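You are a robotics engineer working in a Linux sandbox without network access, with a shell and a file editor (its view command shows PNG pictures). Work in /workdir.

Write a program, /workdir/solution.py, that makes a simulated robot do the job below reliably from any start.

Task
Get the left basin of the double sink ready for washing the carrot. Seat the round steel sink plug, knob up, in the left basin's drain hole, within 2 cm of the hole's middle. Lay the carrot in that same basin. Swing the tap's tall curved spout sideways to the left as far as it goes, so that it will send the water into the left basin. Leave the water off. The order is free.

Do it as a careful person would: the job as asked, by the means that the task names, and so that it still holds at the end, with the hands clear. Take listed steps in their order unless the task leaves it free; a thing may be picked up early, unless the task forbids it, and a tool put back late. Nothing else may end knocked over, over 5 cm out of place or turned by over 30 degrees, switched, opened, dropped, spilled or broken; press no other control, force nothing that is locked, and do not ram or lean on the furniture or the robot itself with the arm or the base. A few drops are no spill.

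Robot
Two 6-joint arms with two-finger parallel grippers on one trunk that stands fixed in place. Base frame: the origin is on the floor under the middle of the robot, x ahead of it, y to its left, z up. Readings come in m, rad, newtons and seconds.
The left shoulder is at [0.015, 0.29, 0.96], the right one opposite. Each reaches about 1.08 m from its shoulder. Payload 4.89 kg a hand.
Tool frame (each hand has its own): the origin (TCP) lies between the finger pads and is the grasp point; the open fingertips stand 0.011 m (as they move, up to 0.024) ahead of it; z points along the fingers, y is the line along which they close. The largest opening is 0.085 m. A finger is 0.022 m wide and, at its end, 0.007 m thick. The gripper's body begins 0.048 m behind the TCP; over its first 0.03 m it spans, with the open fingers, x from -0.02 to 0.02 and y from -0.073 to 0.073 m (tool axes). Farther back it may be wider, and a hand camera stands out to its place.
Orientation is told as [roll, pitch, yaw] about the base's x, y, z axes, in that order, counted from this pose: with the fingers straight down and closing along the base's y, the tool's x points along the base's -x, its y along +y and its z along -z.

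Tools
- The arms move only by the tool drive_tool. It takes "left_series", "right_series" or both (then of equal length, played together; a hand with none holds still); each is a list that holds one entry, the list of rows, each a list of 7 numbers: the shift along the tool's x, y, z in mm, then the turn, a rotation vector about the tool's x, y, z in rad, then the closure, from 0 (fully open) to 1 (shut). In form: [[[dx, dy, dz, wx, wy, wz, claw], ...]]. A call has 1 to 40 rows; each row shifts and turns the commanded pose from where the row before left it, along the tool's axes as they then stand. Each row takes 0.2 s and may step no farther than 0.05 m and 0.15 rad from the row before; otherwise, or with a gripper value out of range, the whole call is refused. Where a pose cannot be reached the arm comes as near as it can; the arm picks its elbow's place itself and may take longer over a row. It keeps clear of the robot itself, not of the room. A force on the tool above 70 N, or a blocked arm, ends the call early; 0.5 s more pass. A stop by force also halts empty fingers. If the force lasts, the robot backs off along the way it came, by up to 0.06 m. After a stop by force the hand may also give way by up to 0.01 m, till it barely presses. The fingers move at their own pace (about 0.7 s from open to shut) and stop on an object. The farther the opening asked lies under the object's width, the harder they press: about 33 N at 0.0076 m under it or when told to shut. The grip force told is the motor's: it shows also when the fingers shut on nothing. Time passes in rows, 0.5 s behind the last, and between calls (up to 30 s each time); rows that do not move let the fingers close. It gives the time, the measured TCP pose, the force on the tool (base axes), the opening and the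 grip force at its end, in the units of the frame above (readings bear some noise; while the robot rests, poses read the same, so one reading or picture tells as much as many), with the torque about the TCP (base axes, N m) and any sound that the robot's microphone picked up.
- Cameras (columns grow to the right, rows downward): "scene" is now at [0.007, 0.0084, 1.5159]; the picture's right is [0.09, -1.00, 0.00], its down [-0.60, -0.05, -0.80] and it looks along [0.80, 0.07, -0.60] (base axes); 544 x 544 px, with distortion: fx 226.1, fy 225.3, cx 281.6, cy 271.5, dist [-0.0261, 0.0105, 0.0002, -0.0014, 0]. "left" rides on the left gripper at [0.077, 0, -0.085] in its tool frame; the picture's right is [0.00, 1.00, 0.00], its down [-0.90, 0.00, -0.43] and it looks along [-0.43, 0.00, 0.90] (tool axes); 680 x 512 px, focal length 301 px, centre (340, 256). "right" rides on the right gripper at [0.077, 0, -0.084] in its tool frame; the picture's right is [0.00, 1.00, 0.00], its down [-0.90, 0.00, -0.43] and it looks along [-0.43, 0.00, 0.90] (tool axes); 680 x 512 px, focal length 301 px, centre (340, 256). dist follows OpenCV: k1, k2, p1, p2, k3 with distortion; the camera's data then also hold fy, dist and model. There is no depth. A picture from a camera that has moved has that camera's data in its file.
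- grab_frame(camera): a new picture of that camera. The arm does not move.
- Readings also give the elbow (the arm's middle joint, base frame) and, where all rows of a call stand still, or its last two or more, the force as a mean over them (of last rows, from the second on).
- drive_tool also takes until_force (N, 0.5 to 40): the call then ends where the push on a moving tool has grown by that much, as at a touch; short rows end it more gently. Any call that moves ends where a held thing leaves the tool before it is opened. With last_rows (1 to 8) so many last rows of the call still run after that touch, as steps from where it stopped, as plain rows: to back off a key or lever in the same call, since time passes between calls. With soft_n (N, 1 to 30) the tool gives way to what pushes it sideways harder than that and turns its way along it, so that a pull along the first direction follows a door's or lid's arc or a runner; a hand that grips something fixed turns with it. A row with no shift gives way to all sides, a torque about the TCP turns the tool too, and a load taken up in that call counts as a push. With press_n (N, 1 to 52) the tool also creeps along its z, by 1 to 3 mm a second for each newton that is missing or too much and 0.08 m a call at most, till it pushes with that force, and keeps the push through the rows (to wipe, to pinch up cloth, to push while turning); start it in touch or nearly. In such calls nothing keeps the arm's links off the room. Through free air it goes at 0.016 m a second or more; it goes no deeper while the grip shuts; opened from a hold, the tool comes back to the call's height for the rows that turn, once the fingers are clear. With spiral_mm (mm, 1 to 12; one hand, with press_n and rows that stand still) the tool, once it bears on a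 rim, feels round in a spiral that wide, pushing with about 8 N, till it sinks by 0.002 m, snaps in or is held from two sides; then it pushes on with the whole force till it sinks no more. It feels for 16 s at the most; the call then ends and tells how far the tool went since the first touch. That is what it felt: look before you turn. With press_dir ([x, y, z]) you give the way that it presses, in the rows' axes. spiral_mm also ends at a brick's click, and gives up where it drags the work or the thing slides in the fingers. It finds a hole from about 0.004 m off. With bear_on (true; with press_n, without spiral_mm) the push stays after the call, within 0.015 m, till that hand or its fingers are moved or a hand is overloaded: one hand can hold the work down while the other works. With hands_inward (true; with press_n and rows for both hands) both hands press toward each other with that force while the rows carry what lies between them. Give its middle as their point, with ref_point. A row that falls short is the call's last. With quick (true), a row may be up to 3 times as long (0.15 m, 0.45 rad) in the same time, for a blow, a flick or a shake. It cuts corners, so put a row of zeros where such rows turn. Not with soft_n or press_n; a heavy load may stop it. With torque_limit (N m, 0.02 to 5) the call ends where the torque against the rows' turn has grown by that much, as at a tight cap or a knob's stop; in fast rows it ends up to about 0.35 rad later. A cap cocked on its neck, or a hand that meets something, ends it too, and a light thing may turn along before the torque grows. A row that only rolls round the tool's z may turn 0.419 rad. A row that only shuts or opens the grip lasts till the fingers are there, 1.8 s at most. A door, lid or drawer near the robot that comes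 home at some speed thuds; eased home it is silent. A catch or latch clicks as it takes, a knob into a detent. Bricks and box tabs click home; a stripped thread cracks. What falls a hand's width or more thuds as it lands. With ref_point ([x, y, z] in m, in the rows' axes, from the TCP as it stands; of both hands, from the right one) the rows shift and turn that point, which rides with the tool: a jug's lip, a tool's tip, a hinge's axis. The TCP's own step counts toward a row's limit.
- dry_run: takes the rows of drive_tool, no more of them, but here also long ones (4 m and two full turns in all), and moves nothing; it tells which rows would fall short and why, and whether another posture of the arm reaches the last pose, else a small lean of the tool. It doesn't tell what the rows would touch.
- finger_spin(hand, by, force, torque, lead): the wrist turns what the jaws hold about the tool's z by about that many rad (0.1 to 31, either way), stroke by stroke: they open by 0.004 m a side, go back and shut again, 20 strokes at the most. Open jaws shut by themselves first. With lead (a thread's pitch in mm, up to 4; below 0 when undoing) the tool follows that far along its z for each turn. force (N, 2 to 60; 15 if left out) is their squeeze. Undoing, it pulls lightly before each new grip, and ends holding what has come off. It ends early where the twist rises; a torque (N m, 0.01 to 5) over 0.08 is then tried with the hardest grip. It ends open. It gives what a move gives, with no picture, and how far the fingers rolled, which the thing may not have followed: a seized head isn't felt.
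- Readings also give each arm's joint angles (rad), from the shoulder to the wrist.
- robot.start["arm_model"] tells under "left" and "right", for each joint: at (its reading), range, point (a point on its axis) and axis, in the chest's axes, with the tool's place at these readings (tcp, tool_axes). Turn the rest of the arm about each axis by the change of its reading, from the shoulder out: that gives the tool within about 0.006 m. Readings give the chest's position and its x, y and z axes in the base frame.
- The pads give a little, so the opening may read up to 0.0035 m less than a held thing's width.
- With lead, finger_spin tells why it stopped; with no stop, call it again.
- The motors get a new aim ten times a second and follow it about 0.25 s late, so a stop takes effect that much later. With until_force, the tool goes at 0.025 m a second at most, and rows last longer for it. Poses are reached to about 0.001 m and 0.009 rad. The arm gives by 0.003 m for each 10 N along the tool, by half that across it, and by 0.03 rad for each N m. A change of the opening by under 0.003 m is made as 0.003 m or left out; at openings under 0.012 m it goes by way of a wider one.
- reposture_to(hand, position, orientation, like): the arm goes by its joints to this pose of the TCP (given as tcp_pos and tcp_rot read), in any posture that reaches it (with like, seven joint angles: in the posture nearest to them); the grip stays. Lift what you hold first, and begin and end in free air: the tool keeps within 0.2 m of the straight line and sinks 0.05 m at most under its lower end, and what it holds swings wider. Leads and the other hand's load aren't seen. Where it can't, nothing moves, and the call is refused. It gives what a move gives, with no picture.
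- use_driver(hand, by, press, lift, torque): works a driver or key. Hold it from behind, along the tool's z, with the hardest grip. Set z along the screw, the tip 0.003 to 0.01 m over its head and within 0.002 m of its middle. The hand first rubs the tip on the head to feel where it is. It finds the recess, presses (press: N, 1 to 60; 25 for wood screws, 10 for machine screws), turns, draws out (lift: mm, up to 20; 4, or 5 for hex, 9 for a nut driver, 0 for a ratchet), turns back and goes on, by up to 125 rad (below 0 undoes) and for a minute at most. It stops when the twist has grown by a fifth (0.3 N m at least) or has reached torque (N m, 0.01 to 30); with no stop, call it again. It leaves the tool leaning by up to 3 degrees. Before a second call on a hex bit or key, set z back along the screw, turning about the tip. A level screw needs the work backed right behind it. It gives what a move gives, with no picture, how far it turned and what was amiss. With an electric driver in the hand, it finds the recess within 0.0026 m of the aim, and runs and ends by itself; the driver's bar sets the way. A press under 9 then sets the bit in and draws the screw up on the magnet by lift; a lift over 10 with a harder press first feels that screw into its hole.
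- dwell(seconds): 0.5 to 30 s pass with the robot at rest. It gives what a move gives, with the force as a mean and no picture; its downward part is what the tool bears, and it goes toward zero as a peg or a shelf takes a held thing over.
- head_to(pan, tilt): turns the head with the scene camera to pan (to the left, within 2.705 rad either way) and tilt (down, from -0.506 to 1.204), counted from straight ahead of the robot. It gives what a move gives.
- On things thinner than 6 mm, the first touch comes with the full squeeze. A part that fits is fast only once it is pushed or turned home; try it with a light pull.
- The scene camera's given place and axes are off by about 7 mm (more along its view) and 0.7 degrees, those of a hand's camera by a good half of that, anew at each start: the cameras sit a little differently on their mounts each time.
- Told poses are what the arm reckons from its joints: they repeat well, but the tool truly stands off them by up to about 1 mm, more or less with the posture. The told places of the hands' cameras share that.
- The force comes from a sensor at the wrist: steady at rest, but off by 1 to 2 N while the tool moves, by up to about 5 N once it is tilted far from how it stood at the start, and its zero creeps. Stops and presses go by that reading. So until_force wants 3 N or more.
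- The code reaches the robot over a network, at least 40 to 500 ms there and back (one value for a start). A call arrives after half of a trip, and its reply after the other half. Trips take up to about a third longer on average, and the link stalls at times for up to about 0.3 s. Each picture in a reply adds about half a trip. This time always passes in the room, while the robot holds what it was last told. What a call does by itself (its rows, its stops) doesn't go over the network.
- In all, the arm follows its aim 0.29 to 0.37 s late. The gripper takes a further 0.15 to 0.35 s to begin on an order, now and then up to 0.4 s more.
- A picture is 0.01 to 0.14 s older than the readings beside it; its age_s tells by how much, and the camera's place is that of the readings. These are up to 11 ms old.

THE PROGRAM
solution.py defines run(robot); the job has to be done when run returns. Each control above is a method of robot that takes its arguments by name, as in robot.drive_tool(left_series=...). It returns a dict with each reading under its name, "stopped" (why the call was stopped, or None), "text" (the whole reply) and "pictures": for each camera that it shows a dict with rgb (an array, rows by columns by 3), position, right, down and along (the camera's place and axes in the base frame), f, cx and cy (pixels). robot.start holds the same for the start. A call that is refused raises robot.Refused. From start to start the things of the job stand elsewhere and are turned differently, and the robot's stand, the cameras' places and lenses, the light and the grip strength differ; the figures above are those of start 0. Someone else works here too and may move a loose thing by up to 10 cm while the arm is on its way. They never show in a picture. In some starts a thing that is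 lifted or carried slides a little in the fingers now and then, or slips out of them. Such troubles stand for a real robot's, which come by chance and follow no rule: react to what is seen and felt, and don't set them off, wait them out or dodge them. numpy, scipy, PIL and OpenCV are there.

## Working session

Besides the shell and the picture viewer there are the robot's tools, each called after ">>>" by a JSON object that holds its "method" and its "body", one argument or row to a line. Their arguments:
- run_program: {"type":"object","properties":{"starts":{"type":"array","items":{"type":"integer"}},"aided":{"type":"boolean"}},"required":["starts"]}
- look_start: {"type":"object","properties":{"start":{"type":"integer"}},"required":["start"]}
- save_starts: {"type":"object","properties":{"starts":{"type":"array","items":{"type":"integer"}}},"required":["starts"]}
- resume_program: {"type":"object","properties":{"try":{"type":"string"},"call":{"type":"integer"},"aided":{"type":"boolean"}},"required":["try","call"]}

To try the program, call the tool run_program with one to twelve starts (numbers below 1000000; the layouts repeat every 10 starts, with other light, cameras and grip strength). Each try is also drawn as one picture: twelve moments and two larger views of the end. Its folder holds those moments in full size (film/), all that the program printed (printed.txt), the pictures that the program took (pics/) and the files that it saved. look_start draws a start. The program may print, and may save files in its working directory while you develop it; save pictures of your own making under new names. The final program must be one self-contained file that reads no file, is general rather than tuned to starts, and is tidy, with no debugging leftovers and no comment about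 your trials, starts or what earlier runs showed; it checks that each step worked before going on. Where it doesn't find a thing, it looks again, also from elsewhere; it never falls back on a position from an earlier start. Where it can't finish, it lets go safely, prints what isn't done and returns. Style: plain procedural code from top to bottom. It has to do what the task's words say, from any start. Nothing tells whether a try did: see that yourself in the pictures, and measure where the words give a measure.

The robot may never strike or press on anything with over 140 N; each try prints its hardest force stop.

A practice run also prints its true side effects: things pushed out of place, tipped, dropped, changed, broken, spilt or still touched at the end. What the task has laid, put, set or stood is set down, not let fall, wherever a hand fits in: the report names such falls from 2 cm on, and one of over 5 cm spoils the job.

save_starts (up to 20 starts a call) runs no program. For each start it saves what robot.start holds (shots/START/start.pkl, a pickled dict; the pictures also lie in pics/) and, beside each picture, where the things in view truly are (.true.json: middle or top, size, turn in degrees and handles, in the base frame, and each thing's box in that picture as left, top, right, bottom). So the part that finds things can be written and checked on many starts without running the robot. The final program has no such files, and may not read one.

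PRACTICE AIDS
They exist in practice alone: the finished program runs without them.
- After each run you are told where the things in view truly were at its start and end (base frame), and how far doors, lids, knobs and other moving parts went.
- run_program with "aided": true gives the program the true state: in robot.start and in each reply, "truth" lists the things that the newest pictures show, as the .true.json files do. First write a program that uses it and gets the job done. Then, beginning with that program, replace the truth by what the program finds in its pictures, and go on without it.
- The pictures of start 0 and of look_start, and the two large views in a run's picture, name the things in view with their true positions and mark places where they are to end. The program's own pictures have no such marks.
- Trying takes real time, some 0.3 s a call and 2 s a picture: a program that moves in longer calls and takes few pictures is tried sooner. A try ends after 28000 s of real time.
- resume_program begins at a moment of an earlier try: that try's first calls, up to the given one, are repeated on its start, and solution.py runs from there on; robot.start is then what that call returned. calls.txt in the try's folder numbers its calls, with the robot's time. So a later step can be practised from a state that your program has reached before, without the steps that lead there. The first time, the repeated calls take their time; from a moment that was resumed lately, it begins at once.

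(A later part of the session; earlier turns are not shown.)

View /workdir/pics/m_scene_0.png

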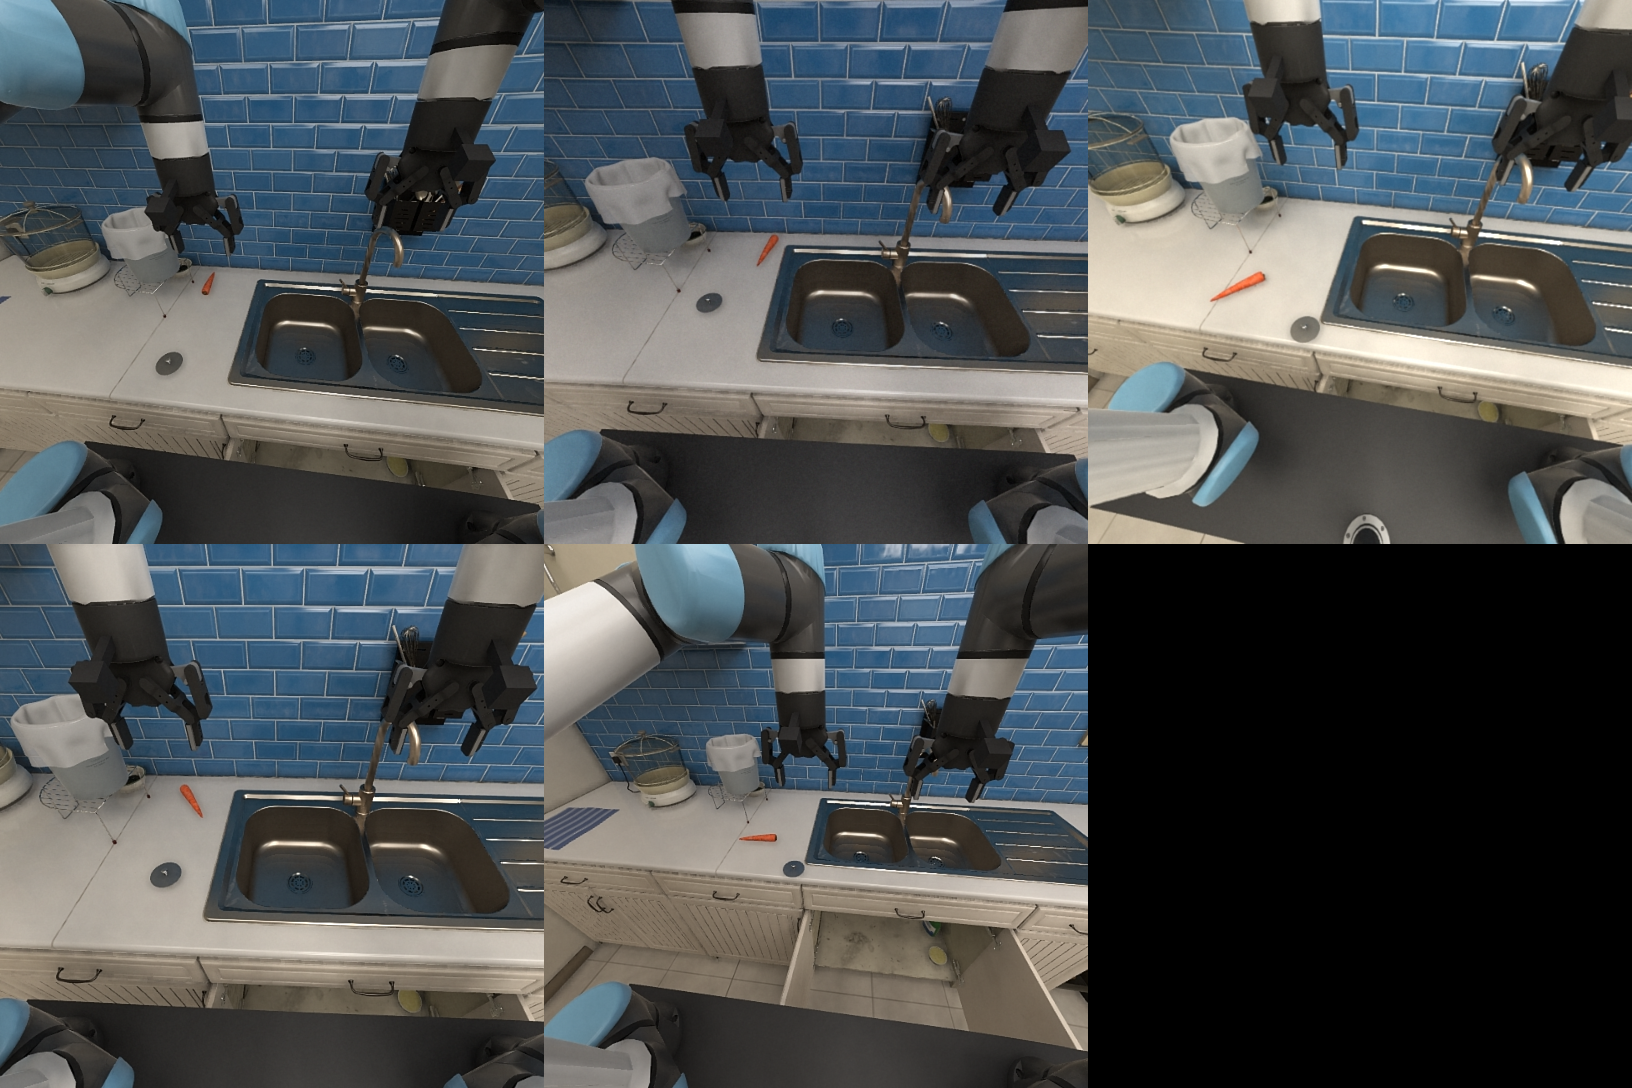

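View /workdir/pics/m_scene_1.png

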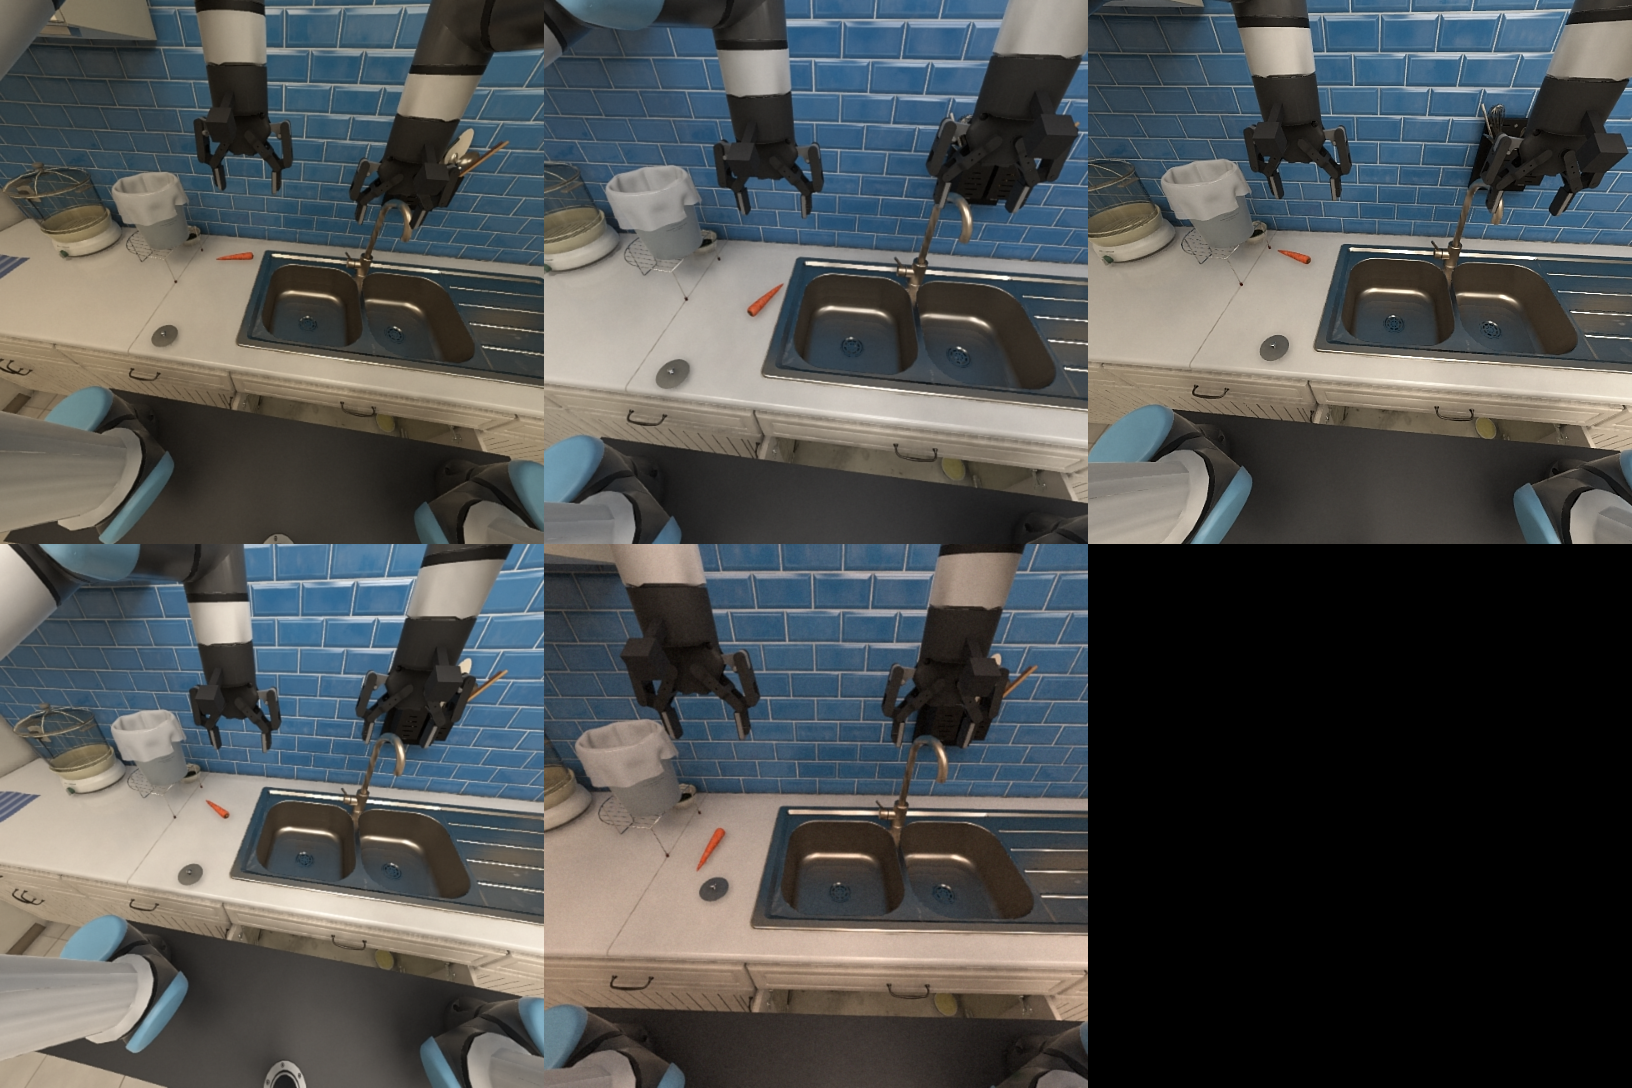

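View /workdir/pics/m_left_0.png

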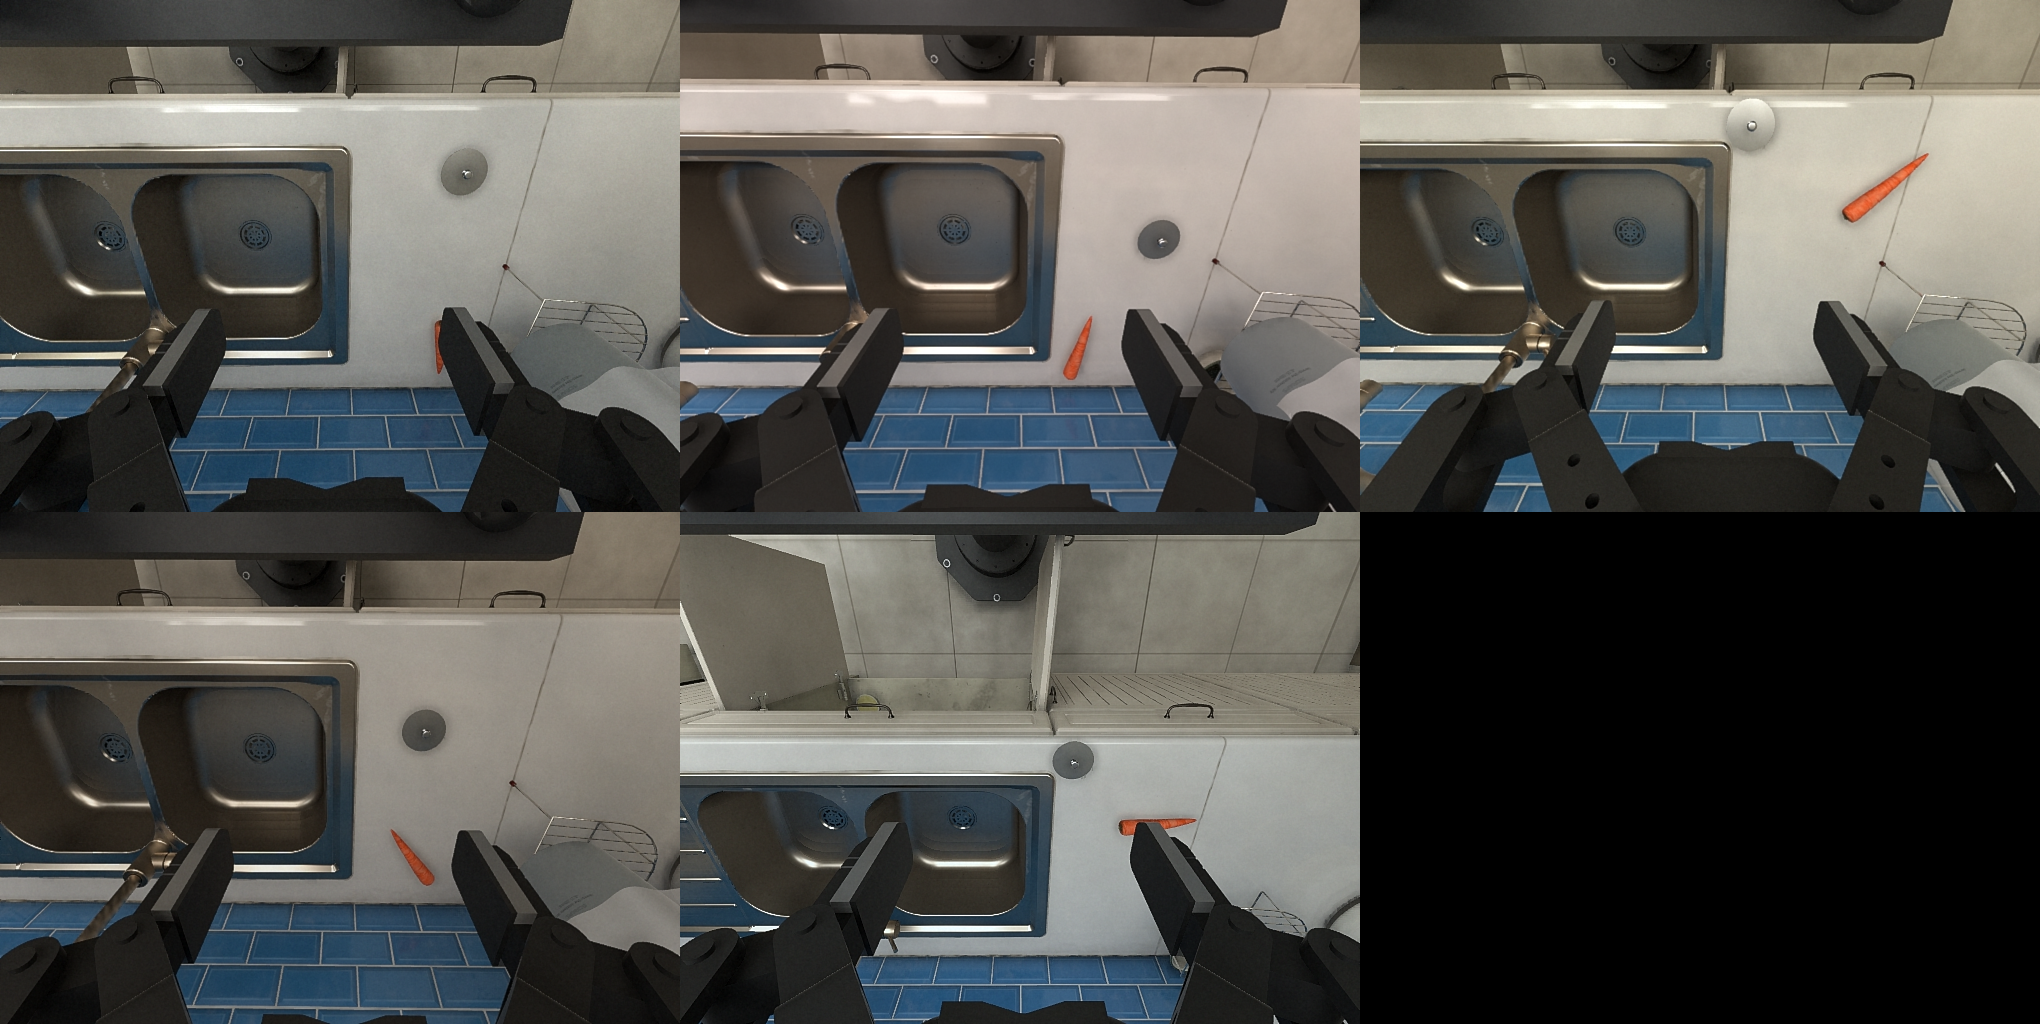

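View /workdir/pics/m_right_0.png

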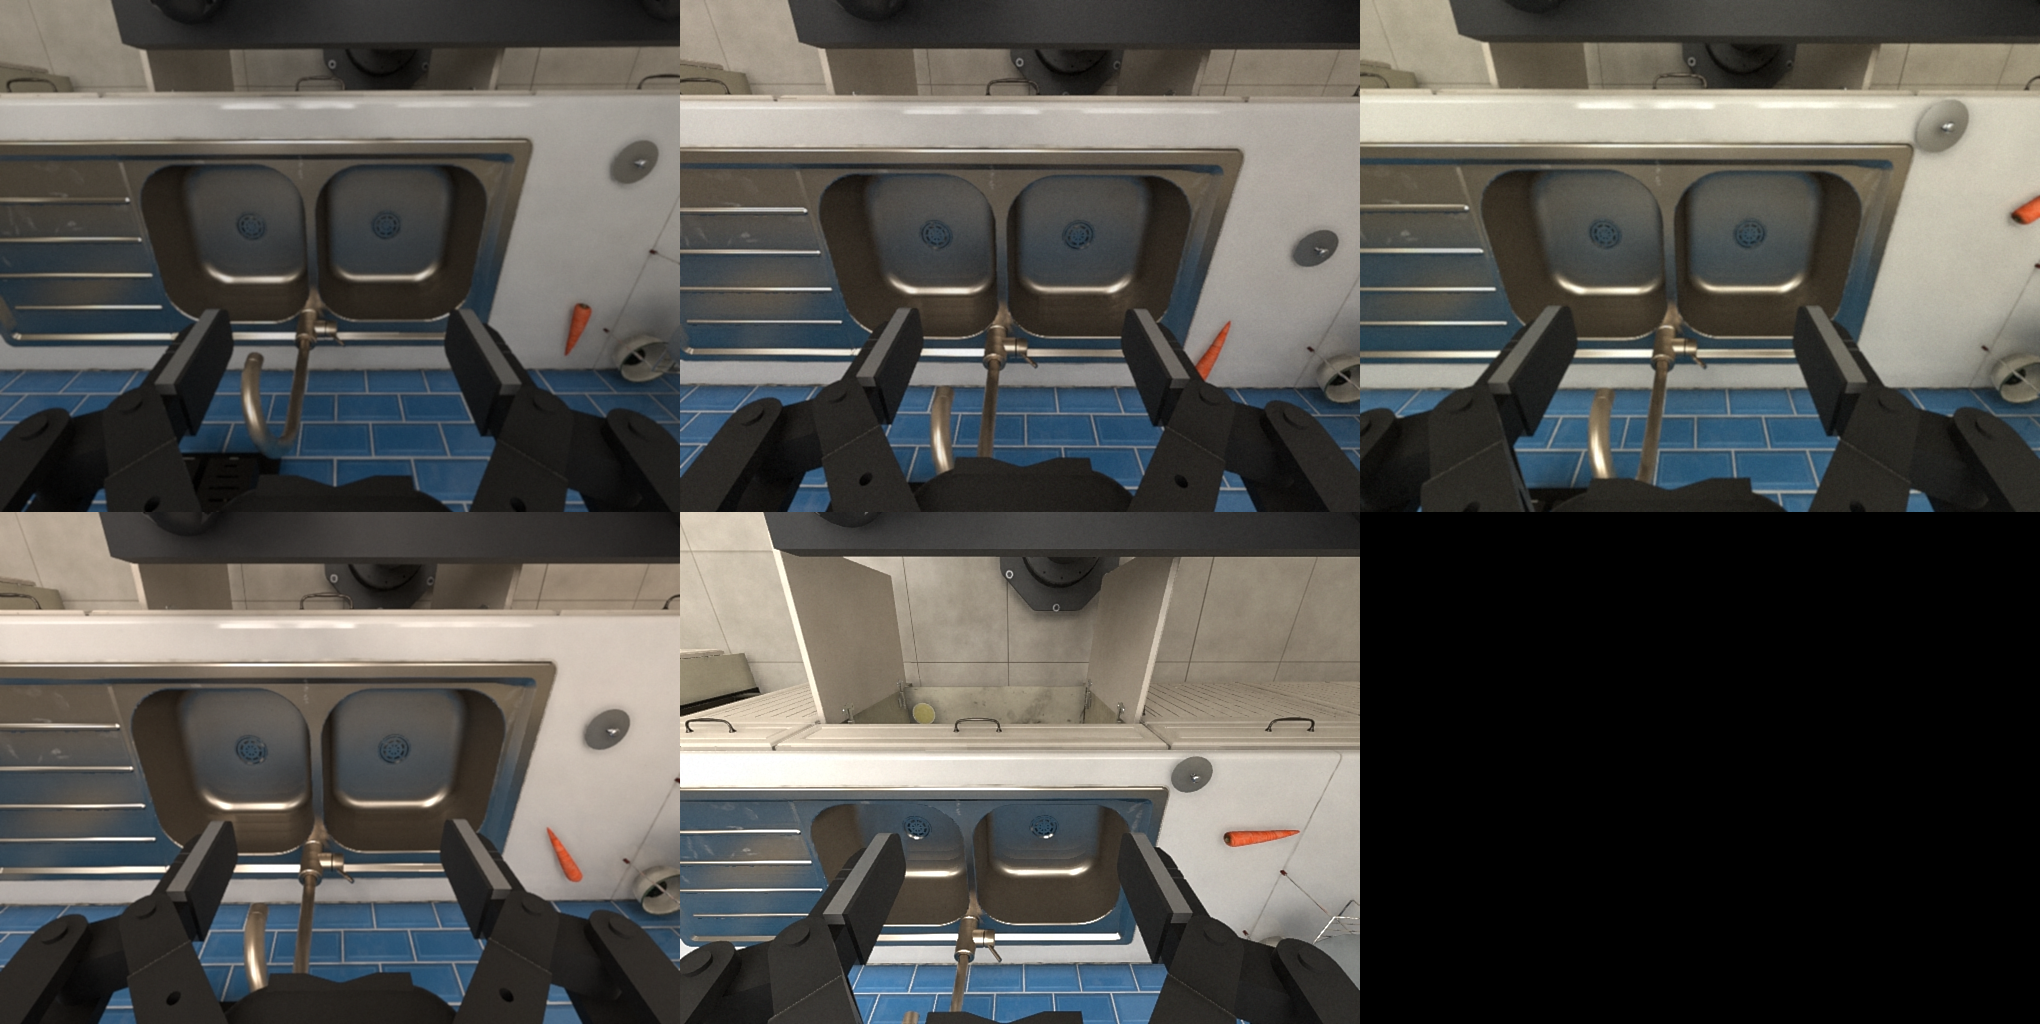

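```bash
cd /workdir; mkdir -p dev; cat > dev/base.py <<'E'
import json, pickle
import numpy as np, cv2
from scipy.spatial.transform import Rotation as Rot
DOWN = np.diag([-1.0, 1.0, -1.0])
def rot(rpy): return Rot.from_euler('xyz', rpy).as_matrix() @ DOWN
def rpy_of(R): return Rot.from_matrix(R @ DOWN).as_euler('xyz')
def pose(st, hand): return np.array(st[hand+'_tcp_pos']), rot(st[hand+'_tcp_rot'])
def rows_to(p0, R0, p1, R1, claw, step=0.04, turn=0.12):
    w = Rot.from_matrix(R0.T @ R1).as_rotvec()
    n = int(max(1, np.ceil(np.linalg.norm(p1-p0)/step), np.ceil(np.linalg.norm(w)/turn)))
    rows=[]
    for i in range(n):
        R = R0 @ Rot.from_rotvec(w*i/n).as_matrix()
        rows.append([float(v) for v in (*(R.T @ (p1-p0)/n*1000), *(w/n), claw)])
    return rows
S = {}
def brief(st, hand):
    print('  t=%.1f'%st['time_s'], hand, st[hand+'_tcp_pos'], st[hand+'_tcp_rot'], 'F', st[hand+'_contact_force'], 'T', st[hand+'_torque'], 'w', st[hand+'_grip_width'], st[hand+'_grasp_force'], 'q', st[hand+'_joint angles'], 'stop', st['stopped'], list(st.get('pictures',{})))
def go(robot, hand, p, R=None, claw=0.0, step=0.04, turn=0.12, **kw):
    p0,R0 = pose(S['st'], hand)
    if R is None: R=R0
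    rows = rows_to(p0,R0,np.array(p,float),R,claw,step,turn)
    for k in range(0,len(rows),40):
        S['st'] = robot.drive_tool(**{hand+'_series':[rows[k:k+40]]}, **kw)
        if S['st']['stopped']: break
    brief(S['st'],hand)
    return S['st']
def snap(robot, cam, name):
    r = robot.grab_frame(camera=cam)
    pickle.dump(r, open(name+'.pkl','wb'))
    return r['pictures'][cam]
E
cat > dev/kin.py <<'E'
import sys; sys.path.insert(0,'/workdir/dev')
from base import *
def fk(model, q, chest=np.array([0,0,0.96])):
    R=np.eye(3); t=np.zeros(3); pts=[]; axes=[]
    for a,p,q0,qi in zip(model['axis'],model['point'],model['at'],q):
        a=np.array(a,float);p=np.array(p,float)
        pts.append(R@p+t+chest); axes.append(R@a)
        if np.linalg.norm(a)<.5: continue
        Q=Rot.from_rotvec(a/np.linalg.norm(a)*(qi-q0)).as_matrix()
        t=R@(p-Q@p)+t; R=R@Q
    return R@np.array(model['tcp'])+t+chest, R@np.array(model['tool_axes']).T, np.array(pts), np.array(axes)
def ik(model,p,Rt,q):
    q=np.array(q,float); lo,hi=np.array(model['range']).T
    for _ in range(200):
        t,R,pts,ax=fk(model,q)
        e=np.r_[p-t, .3*Rot.from_matrix(Rt@R.T).as_rotvec()]
        if np.linalg.norm(e)<1e-4: break
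        J=np.r_[np.cross(ax,t-pts).T,.3*ax.T]
        d=J.T@np.linalg.solve(J@J.T+1e-4*np.eye(6),e)
        q=np.clip(q+d*min(1,.2/np.abs(d).max()),lo,hi)
    return q,np.linalg.norm(e)
if __name__=='__main__':
    np.set_printoptions(precision=3,suppress=True,linewidth=200)
    d=pickle.load(open('/workdir/shots/0/start.pkl','rb'))
    for hand,p,rp in [('left',[.557,-.032,.70],[0,0,0]),('left',[.807,-.082,.70],[0,0,0]),('left',[.807,-.082,.95],[0,0,0]),('left',[.807,-.082,1.05],[0,0,0]),('right',[.807,-.082,.70],[0,0,0]),('right',[.557,-.032,.70],[0,0,0]),('left',[.3,.23,.88],[0,0,0]),('left',[.3,.43,.88],[0,0,0]),('left',[.77,.42,.88],[0,0,0]),('right',[.6,-.28,1.12],[0,-1.57,0]),('right',[.6,-.28,1.12],[0,-.8,0]),('right',[.85,-.33,1.12],[0,-1.57,0]),('right',[.85,-.33,1.12],[0,-.8,0]),('left',[.6,-.28,1.12],[0,-1.,-.5]),('left',[.85,-.33,1.12],[0,-1.2,-.5])]:
        m=d['arm_model'][hand]
        q,e=ik(m,np.array(p),rot(rp),m['at'])
        print(hand,p,rp,'q',q,'err %.4f'%e); print('    ',*fk(m,q)[2][3:])
E
python3 dev/kin.py
```

```text
left [0.557, -0.032, 0.7] [0, 0, 0] q [0.537 0.827 0.    1.638 2.465 1.571 0.537] err 0.0000
     [0.325 0.254 1.248] [0.536 0.128 0.942] [0.471 0.019 0.942] [ 0.557 -0.032  0.842]
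left [0.807, -0.082, 0.7] [0, 0, 0] q [0.442 1.346 0.    0.515 1.862 1.571 0.442] err 0.0000
     [0.432 0.236 1.055] [0.771 0.076 0.942] [ 0.717 -0.039  0.942] [ 0.807 -0.082  0.842]
left [0.807, -0.082, 0.95] [0, 0, 0] q [0.442 1.332 0.    0.035 1.233 1.57  0.442] err 0.0798
     [0.43  0.237 1.06 ] [0.777 0.073 1.14 ] [ 0.723 -0.042  1.14 ] [ 0.801 -0.078  1.027]
left [0.807, -0.082, 1.05] [0, 0, 0] q [ 0.446  0.152  0.     2.585 -1.152  1.563  0.416] err 0.9484
     [0.115 0.386 1.38 ] [0.254 0.319 1.02 ] [0.2   0.205 1.02 ] [0.194 0.206 1.161]
right [0.807, -0.082, 0.7] [0, 0, 0] q [0.261 1.099 0.    1.04  2.14  1.571 0.261] err 0.0000
     [ 0.424 -0.316  1.153] [ 0.743 -0.23   0.942] [ 0.71  -0.108  0.942] [ 0.807 -0.082  0.842]
right [0.557, -0.032, 0.7] [0, 0, 0] q [0.449 0.768 0.    1.775 2.543 1.571 0.449] err 0.0000
     [ 0.323 -0.286  1.266] [ 0.522 -0.19   0.942] [ 0.467 -0.075  0.942] [ 0.557 -0.032  0.842]
left [0.3, 0.23, 0.88] [0, 0, 0] q [ 0.216 -0.32   0.     2.554  2.234  1.571  0.216] err 0.0001
     [-0.072  0.442  1.363] [0.23  0.376 1.122] [0.202 0.252 1.122] [0.3   0.23  1.022]
left [0.3, 0.43, 0.88] [0, 0, 0] q [-0.634 -0.62   0.     2.679  2.059  1.571 -0.634] err 0.0000
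     [-0.135  0.268  1.306] [0.144 0.473 1.122] [0.219 0.371 1.122] [0.3   0.43  1.022]
left [0.77, 0.42, 0.88] [0, 0, 0] q [-0.19   0.628  0.     1.424  2.053  1.571 -0.19 ] err 0.0000
     [0.307 0.46  1.304] [0.648 0.526 1.122] [0.672 0.401 1.122] [0.77  0.42  1.022]
right [0.6, -0.28, 1.12] [0, -1.57, 0] q [ 0.02   0.285  0.     2.376  4.231  1.591 -0.   ] err 0.0000
     [ 0.179 -0.411  1.368] [ 0.361 -0.407  1.02 ] [ 0.358 -0.28   1.02 ] [ 0.458 -0.28   1.12 ]
right [0.6, -0.28, 1.12] [0, -0.8, 0] q [ 0.016 -0.134  0.     2.137  2.803  1.583  0.011] err 0.0000
     [ 0.003 -0.414  1.381] [ 0.359 -0.408  1.217] [ 0.357 -0.281  1.217] [ 0.498 -0.28   1.219]
right [0.85, -0.33, 1.12] [0, -1.57, 0] q [-0.081  0.659  0.     1.692  3.921  1.49  -0.   ] err 0.0000
     [ 0.32  -0.434  1.296] [ 0.598 -0.457  1.02 ] [ 0.608 -0.33   1.02 ] [ 0.708 -0.33   1.12 ]
right [0.85, -0.33, 1.12] [0, -0.8, 0] q [-0.072  0.411  0.     1.505  2.715  1.519 -0.05 ] err 0.0001
     [ 0.23  -0.425  1.35 ] [ 0.598 -0.452  1.217] [ 0.607 -0.325  1.217] [ 0.748 -0.33   1.219]
left [0.6, -0.28, 1.12] [0, -1.0, -0.5] q [0.839 0.665 0.    1.235 2.872 1.854 0.188] err 0.0000
     [0.23  0.22  1.295] [ 0.478 -0.056  1.168] [ 0.384 -0.14   1.168] [ 0.495 -0.223  1.197]
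left [0.85, -0.33, 1.12] [0, -1.2, -0.5] q [0.67  1.5   0.    0.035 2.449 1.726 0.062] err 0.0825
     [0.388 0.151 0.99 ] [ 0.695 -0.092  1.004] [ 0.616 -0.192  1.004] [ 0.735 -0.266  1.023]
```

```bash
cd /workdir; cat dev/base.py > solution.py; cat >> solution.py <<'E'
def run(robot):
    S['st']=robot.start
    st=go(robot,'left',[.366,.401,1.05],rot([0,0,0])); print(st['text']); print(st.keys())
    snap(robot,'left','plug105')
    go(robot,'left',[.366,.401,.96]); snap(robot,'left','plug096')
    go(robot,'left',[.366,.401,.91]); snap(robot,'left','plug091')
    go(robot,'left',[.366,.401,1.0])
    go(robot,'right',[.35,-.3,1.2],rot([0,-1.0,0])); snap(robot,'right','tap_a')
    go(robot,'right',[.5,-.28,1.12],rot([0,-1.3,0])); snap(robot,'right','tap_b')
    go(robot,'right',[.4,-.4,1.3],rot([0,-.5,0])); snap(robot,'right','tap_c')
    go(robot,'left',[.557,-.032,1.0]); snap(robot,'left','drain100')
    go(robot,'left',[.557,-.032,.85]); snap(robot,'left','drain085')
    go(robot,'left',[.557,-.032,.75]); snap(robot,'left','drain075'); snap(robot,'scene','scene075')
    go(robot,'left',[.557,-.032,1.0])
    go(robot,'left',[.366,.401,1.0],claw=.6)
    go(robot,'left',[.366,.401,.91],claw=.6); snap(robot,'left','plug091c')
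    go(robot,'left',[.366,.401,.91],claw=1); snap(robot,'left','plug091d')
    go(robot,'left',[.366,.401,.89],claw=1,step=.002,until_force=4)
    go(robot,'left',[.366,.401,.95],claw=1)
    go(robot,'left',[.42,.30,.90],claw=1)
    go(robot,'left',[.42,.30,.86],claw=1,step=.002,until_force=4)
    go(robot,'left',[.42,.30,.95],claw=1)
E
```

```text
(no output)
```

>>> {"method": "run_program", "body": {
  "starts": [0],
  "aided": true
}}

```text
start 0: the program ran to its end; ended at 39 s after 31 calls; force stops 0; side effects: spout was not taken as far as it goes; picture: runs/002_start0/film.png
truly, at the start (base frame, m): sink plug middle [0.366, 0.401, 0.874], turned -23.0 degrees; left plug hole top [0.557, -0.032, 0.68], turned -90.0 degrees; carrot middle [0.769, 0.418, 0.876], turned -173.0 degrees; left sink basin top [0.557, -0.032, 0.684], turned -90.0 degrees; tap spout middle [0.687, -0.249, 1.131], turned to 20.0 degrees (shut 20.0, open -45.0)
truly, at the end (base frame, m): sink plug middle [0.366, 0.401, 0.874], turned -23.0 degrees; left plug hole top [0.557, -0.032, 0.68], turned -90.0 degrees; carrot middle [0.769, 0.418, 0.876], turned -173.0 degrees; left sink basin top [0.557, -0.032, 0.684], turned -90.0 degrees; tap spout middle [0.687, -0.249, 1.131], turned to 20.0 degrees (shut 20.0, open -45.0); utensil drawer middle [0.421, 0.503, 0.735], slid to 0.0 (shut 0.0, open 0.38); scrap bin middle [0.672, 0.568, 1.102], turned -90.0 degrees; wire rack middle [0.67, 0.617, 0.925], turned -96.0 degrees; bin liner middle [0.672, 0.569, 1.132]; bamboo stick middle [0.809, -0.464, 1.258], turned -96.0 degrees; wire whisk middle [0.825, -0.312, 1.262], turned 128.0 degrees; serving spoon middle [0.829, -0.411, 1.234], turned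 103.0 degrees; steel pick middle [0.809, -0.313, 1.22], turned 109.0 degrees; brown stick middle [0.822, -0.462, 1.255], turned -91.0 degrees; table spoon middle [0.816, -0.313, 1.224], turned 90.0 degrees; green stirrer middle [0.84, -0.366, 1.254], turned -68.0 degrees
truly, parts that move: tap spout turns from 20 (shut) to -45 (open) degrees: 20 at the start, 20 to 20 on the way, 20 at the end; utensil drawer slides from 0 (shut) to 380 (open) mm: 0 at the start, 0 to 0 on the way, 0 at the end; tap lever turns from 0 (shut) to 35 (open) degrees: 0 at the start, 0 to 0 on the way, 0 at the end; tap temperature knob turns from 0 (shut) to 80 (open) degrees: 0 at the start, 0 to 0 on the way, 0 at the end; tip-out tray turns from 0 (shut) to 40 (open) degrees: -0 at the start, -0 to -0 on the way, -0 at the end
1 q [-0.56, -0.668, 0.0, 1.777, 1.546, 1.307, -0.501] stop None []
  t=18.4 left [0.5564, -0.0316, 0.9999] [0.003, 0.002, 0.0] F [-0.4, 0.3, -0.4] T [-0.06, -0.08, -0.01] w 0.0852 0.0 q [0.538, 0.438, 0.0, 1.398, 1.833, 1.573, 0.538] stop None []
  t=20.3 left [0.5581, -0.0318, 0.8504] [0.0, 0.002, 0.0] F [-0.5, 0.3, 0.1] T [-0.03, -0.08, 0.03] w 0.0852 0.1 q [0.536, 0.586, 0.0, 1.583, 2.168, 1.571, 0.536] stop None []
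  t=22.0 left [0.5571, -0.0321, 0.7498] [0.0, 0.0, 0.0] F [-0.4, -0.2, 0.2] T [0.02, -0.05, 0.01] w 0.0852 0.1 q [0.538, 0.74, 0.0, 1.634, 2.374, 1.571, 0.538] stop None []
  t=24.8 left [0.5568, -0.032, 0.9994] [0.0, 0.0, 0.0] F [-0.2, 0.4, -0.1] T [-0.05, -0.03, 0.0] w 0.0852 0.0 q [0.538, 0.436, 0.0, 1.401, 1.84, 1.571, 0.538] stop None []
  t=28.0 left [0.3656, 0.4, 1.0008] [-0.007, -0.003, 0.0] F [-0.2, 0.4, 0.2] T [-0.05, -0.02, -0.02] w 0.034 0.1 q [-0.394, -0.51, 0.0, 2.307, 1.798, 1.562, -0.396] stop None []
  t=29.4 left [0.3664, 0.4027, 0.91] [-0.005, 0.0, 0.0] F [-0.3, 0.1, -0.2] T [-0.02, -0.05, 0.01] w 0.034 0.1 q [-0.4, -0.387, 0.0, 2.496, 2.108, 1.567, -0.4] stop None []
  t=31.3 left [0.3655, 0.4004, 0.9117] [-0.003, -0.002, 0.0] F [-1.2, -0.2, 3.8] T [-0.07, 0.01, -0.01] w 0.0 23.1 q [-0.393, -0.393, 0.0, 2.496, 2.103, 1.567, -0.394] stop None []
  t=32.7 left [0.3656, 0.4004, 0.9118] [-0.003, -0.002, 0.0] F [-0.7, 0.3, 0.5] T [-0.07, -0.1, 0.0] w 0.0 26.7 q [-0.393, -0.393, 0.0, 2.496, 2.101, 1.567, -0.393] stop stopped in row 2 (left hand): the force on the tool changed by as much as was asked; the commanded pose now lies on the row's line, as far along as the tool got []
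  t=33.7 left [0.366, 0.4005, 0.9498] [-0.003, -0.004, 0.0] F [-0.7, 0.2, -0.3] T [-0.03, -0.09, 0.0] w 0.0 26.7 q [-0.393, -0.456, 0.0, 2.419, 1.965, 1.567, -0.393] stop None []
  t=35.3 left [0.4205, 0.3, 0.8991] [-0.002, 0.002, 0.0] F [-0.6, 0.8, 0.3] T [-0.13, -0.09, 0.0] w 0.0 26.3 q [-0.04, -0.127, 0.0, 2.358, 2.229, 1.569, -0.042] stop None []
  t=38.0 left [0.4206, 0.3007, 0.8839] [-0.004, 0.0, 0.0] F [-0.5, 0.2, 0.7] T [-0.05, -0.1, 0.02] w 0.0 26.5 q [-0.044, -0.096, 0.0, 2.384, 2.286, 1.567, -0.044] stop stopped in row 10 (left hand): the force on the tool changed by as much as was asked; the commanded pose now lies on the row's line, as far along as the tool got []
  t=39.2 left [0.4192, 0.2999, 0.9501] [-0.004, -0.003, 0.0] F [-0.5, 0.1, -0.4] T [-0.01, -0.09, 0.0] w 0.0 26.1 q [-0.042, -0.222, 0.0, 2.278, 2.059, 1.567, -0.042] stop None []
```

```bash
cd /workdir; ls runs/002_start0 runs/002_start0/*/; head -40 runs/002_start0/printed.txt | cut -c1-330; cat > dev/mont.py <<'E'
import sys,pickle,numpy as np,cv2
def load(f):
    if f.endswith('.pkl'):
        r=pickle.load(open(f,'rb')); return list(r['pictures'].values())[0]['rgb'][:,:,::-1]
    return cv2.imread(f)
out=sys.argv[1]; cols=int(sys.argv[2]); sc=float(sys.argv[3]); ims=[]
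for f in sys.argv[4:]:
    im=np.ascontiguousarray(load(f)); im=cv2.resize(im,None,fx=sc,fy=sc,interpolation=cv2.INTER_AREA if sc<1 else cv2.INTER_CUBIC)
    cv2.putText(im,'/'.join(f.split('/')[-3:])[-42:],(3,12),0,.4,(0,255,255),1); ims.append(im)
h=max(i.shape[0] for i in ims); w=max(i.shape[1] for i in ims)
M=np.zeros((h*((len(ims)+cols-1)//cols),w*cols,3),np.uint8)
for k,i in enumerate(ims): M[k//cols*h:k//cols*h+i.shape[0],k%cols*w:k%cols*w+i.shape[1]]=i
cv2.imwrite(out,M)
E
R=runs/002_start0; python3 dev/mont.py pics/a.png 3 1 $R/plug105.pkl $R/plug096.pkl $R/plug091.pkl $R/drain100.pkl $R/drain085.pkl $R/drain075.pkl;  python3 dev/mont.py pics/b.png 3 1 $R/tap_a.pkl $R/tap_b.pkl $R/tap_c.pkl $R/scene075.pkl $R/plug091c.pkl $R/plug091d.pkl
```

```text
runs/002_start0:
calls.txt
drain075.pkl
drain085.pkl
drain100.pkl
film
film.png
pics
plug091.pkl
plug091c.pkl
plug091d.pkl
plug096.pkl
plug105.pkl
printed.txt
scene075.pkl
solution.py
tap_a.pkl
tap_b.pkl
tap_c.pkl

runs/002_start0/film/:
00_0s.png
01_6s.png
02_6s.png
03_12s.png
04_18s.png
05_22s.png
06_22s.png
07_28s.png
08_34s.png
09_39s.png
10_39s.png
11_39s.png

runs/002_start0/pics/:
000_left.json
000_left.png
000_right.json
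000_right.png
000_scene.json
000_scene.png
002_left.json
002_left.png
004_left.json
004_left.png
007_left.json
007_left.png
010_right.json
010_right.png
013_right.json
013_right.png
015_right.json
015_right.png
018_left.json
018_left.png
020_left.json
020_left.png
022_left.json
022_left.png
023_scene.json
023_scene.png
028_left.json
028_left.png
030_left.json
030_left.png
  t=2.6 left [0.3652, 0.4001, 1.0501] [-0.004, 0.002, 0.0] F [-0.2, 0.1, 0.3] T [-0.03, -0.03, 0.01] w 0.0852 0.1 q [-0.391, -0.531, 0.0, 2.189, 1.655, 1.567, -0.391] stop None []
time_s: 2.6
left_tcp_pos: [0.3652, 0.4001, 1.0501]
left_tcp_rot: [-0.004, 0.002, 0.0]
left_contact_force: [-0.2, 0.1, 0.3]
left_torque: [-0.03, -0.03, 0.01]
left_grip_width: 0.0852
left_grasp_force: 0.1
left_joint angles: [-0.391, -0.531, 0.0, 2.189, 1.655, 1.567, -0.391]
left_elbow: [-0.136, 0.3309, 1.3269]
right_tcp_pos: [0.3552, -0.1558, 1.3742]
right_tcp_rot: [0.002, -0.002, 0.0]
right_contact_force: [0.1, -0.2, -0.3]
right_torque: [0.04, 0.01, 0.0]
right_grip_width: 0.0852
right_grasp_force: 0.0
right_joint angles: [0.384, -0.101, 0.0, 1.035, 0.935, 1.569, 0.384]
right_elbow: [0.018, -0.4301, 1.383]
left joints allow a turn about the tool's z of: [2.618, -3.316]
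chest position: [0.0001, -0.0002, 0.9599]
chest axes: [[1.0, 0.0, 0.0], [0.0, 1.0, 0.0], [0.0, 0.0, 1.0]]
head pan, tilt: [0.089, 0.646]
dict_keys(['stopped', 'text', 'time_s', 'left_tcp_pos', 'left_tcp_rot', 'left_contact_force', 'left_torque', 'left_grip_width', 'left_grasp_force', 'left_joint angles', 'left_elbow', 'right_tcp_pos', 'right_tcp_rot', 'right_contact_force', 'right_torque', 'right_grip_width', 'right_grasp_force', 'right_joint angles', 'right_elbo
  t=4.3 left [0.3669, 0.4016, 0.9603] [0.0, 0.002, 0.0] F [-0.5, 0.1, 0.0] T [-0.01, -0.07, 0.0] w 0.0852 0.1 q [-0.391, -0.463, 0.0, 2.393, 1.929, 1.571, -0.391] stop None []
  t=5.7 left [0.3654, 0.4015, 0.9098] [-0.002, 0.002, 0.0] F [0.0, 0.1, 0.4] T [-0.02, -0.01, 0.01] w 0.0852 0.1 q [-0.393, -0.387, 0.0, 2.499, 2.11, 1.571, -0.393] stop None []
  t=7.4 left [0.3659, 0.4004, 0.9999] [0.0, -0.002, 0.0] F [-0.8, -0.4, -0.6] T [0.06, -0.13, 0.0] w 0.0852 0.1 q [-0.389, -0.508, 0.0, 2.309, 1.803, 1.571, -0.389] stop None []
  t=10.2 right [0.3502, -0.3006, 1.2003] [0.0, -0.998, 0.003] F [-2.8, 1.1, -2.1] T [-0.1, -0.47, -0.16] w 0.0852 0.2 q [-0.202, -1.084, 0.0, 2.426, 2.33, 1.4, -0.112] stop None []
  t=12.2 right [0.4999, -0.2799, 1.1206] [-0.011, -1.3, 0.007] F [-4.1, 0.2, -2.4] T [-0.05, -0.48, -0.11] w 0.0852 0.1 q [0.031, -0.194, 0.0, 2.59, 3.697, 1.604, 0.007] stop None []
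  t=14.9 right [0.3996, -0.4003, 1.2989] [0.003, -0.506, 0.0] F [-1.6, 0.8, -0.9] T [-0.11, -0.24, -0.07] w 0.0852 0.1 q [-0.56, -0.668, 0.0, 1.777, 1.546, 1.307, -0.501] stop None []
  t=18.4 left [0.5564, -0.0316, 0.9999] [0.003, 0.002, 0.0] F [-0.4, 0.3, -0.4] T [-0.06, -0.08, -0.01] w 0.0852 0.0 q [0.538, 0.438, 0.0, 1.398, 1.833, 1.573, 0.538] stop None []
  t=20.3 left [0.5581, -0.0318, 0.8504] [0.0, 0.002, 0.0] F [-0.5, 0.3, 0.1] T [-0.03, -0.08, 0.03] w 0.0852 0.1 q [0.536, 0.586, 0.0, 1.583, 2.168, 1.571, 0.536] stop None []
  t=22.0 left [0.5571, -0.0321, 0.7498] [0.0, 0.0, 0.0] F [-0.4, -0.2, 0.2] T [0.02, -0.05, 0.01] w 0.0852 0.1 q [0.538, 0.74, 0.0, 1.634, 2.374, 1.571, 0.538] stop None []
  t=24.8 left [0.5568, -0.032, 0.9994] [0.0, 0.0, 0.0] F [-0.2, 0.4, -0.1] T [-0.05, -0.03, 0.0] w 0.0852 0.0 q [0.538, 0.436, 0.0, 1.401, 1.84, 1.571, 0.538] stop None []
  t=28.0 left [0.3656, 0.4, 1.0008] [-0.007, -0.003, 0.0] F [-0.2, 0.4, 0.2] T [-0.05, -0.02, -0.02] w 0.034 0.1 q [-0.394, -0.51, 0.0, 2.307, 1.798, 1.562, -0.396] stop None []
  t=29.4 left [0.3664, 0.4027, 0.91] [-0.005, 0.0, 0.0] F [-0.3, 0.1, -0.2] T [-0.02, -0.05, 0.01] w 0.034 0.1 q [-0.4, -0.387, 0.0, 2.496, 2.108, 1.567, -0.4] stop None []
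  t=31.3 left [0.3655, 0.4004, 0.9117] [-0.003, -0.002, 0.0] F [-1.2, -0.2, 3.8] T [-0.07, 0.01, -0.01] w 0.0 23.1 q [-0.393, -0.393, 0.0, 2.496, 2.103, 1.567, -0.394] stop None []
  t=32.7 left [0.3656, 0.4004, 0.9118] [-0.003, -0.002, 0.0] F [-0.7, 0.3, 0.5] T [-0.07, -0.1, 0.0] w 0.0 26.7 q [-0.393, -0.393, 0.0, 2.496, 2.101, 1.567, -0.393] stop stopped in row 2 (left hand): the force on the tool changed by as much as was asked; the commanded pose now lies on the row's line, as far along as the tool got
  t=33.7 left [0.366, 0.4005, 0.9498] [-0.003, -0.004, 0.0] F [-0.7, 0.2, -0.3] T [-0.03, -0.09, 0.0] w 0.0 26.7 q [-0.393, -0.456, 0.0, 2.419, 1.965, 1.567, -0.393] stop None []
  t=35.3 left [0.4205, 0.3, 0.8991] [-0.002, 0.002, 0.0] F [-0.6, 0.8, 0.3] T [-0.13, -0.09, 0.0] w 0.0 26.3 q [-0.04, -0.127, 0.0, 2.358, 2.229, 1.569, -0.042] stop None []
  t=38.0 left [0.4206, 0.3007, 0.8839] [-0.004, 0.0, 0.0] F [-0.5, 0.2, 0.7] T [-0.05, -0.1, 0.02] w 0.0 26.5 q [-0.044, -0.096, 0.0, 2.384, 2.286, 1.567, -0.044] stop stopped in row 10 (left hand): the force on the tool changed by as much as was asked; the commanded pose now lies on the row's line, as far along as the tool got 
```

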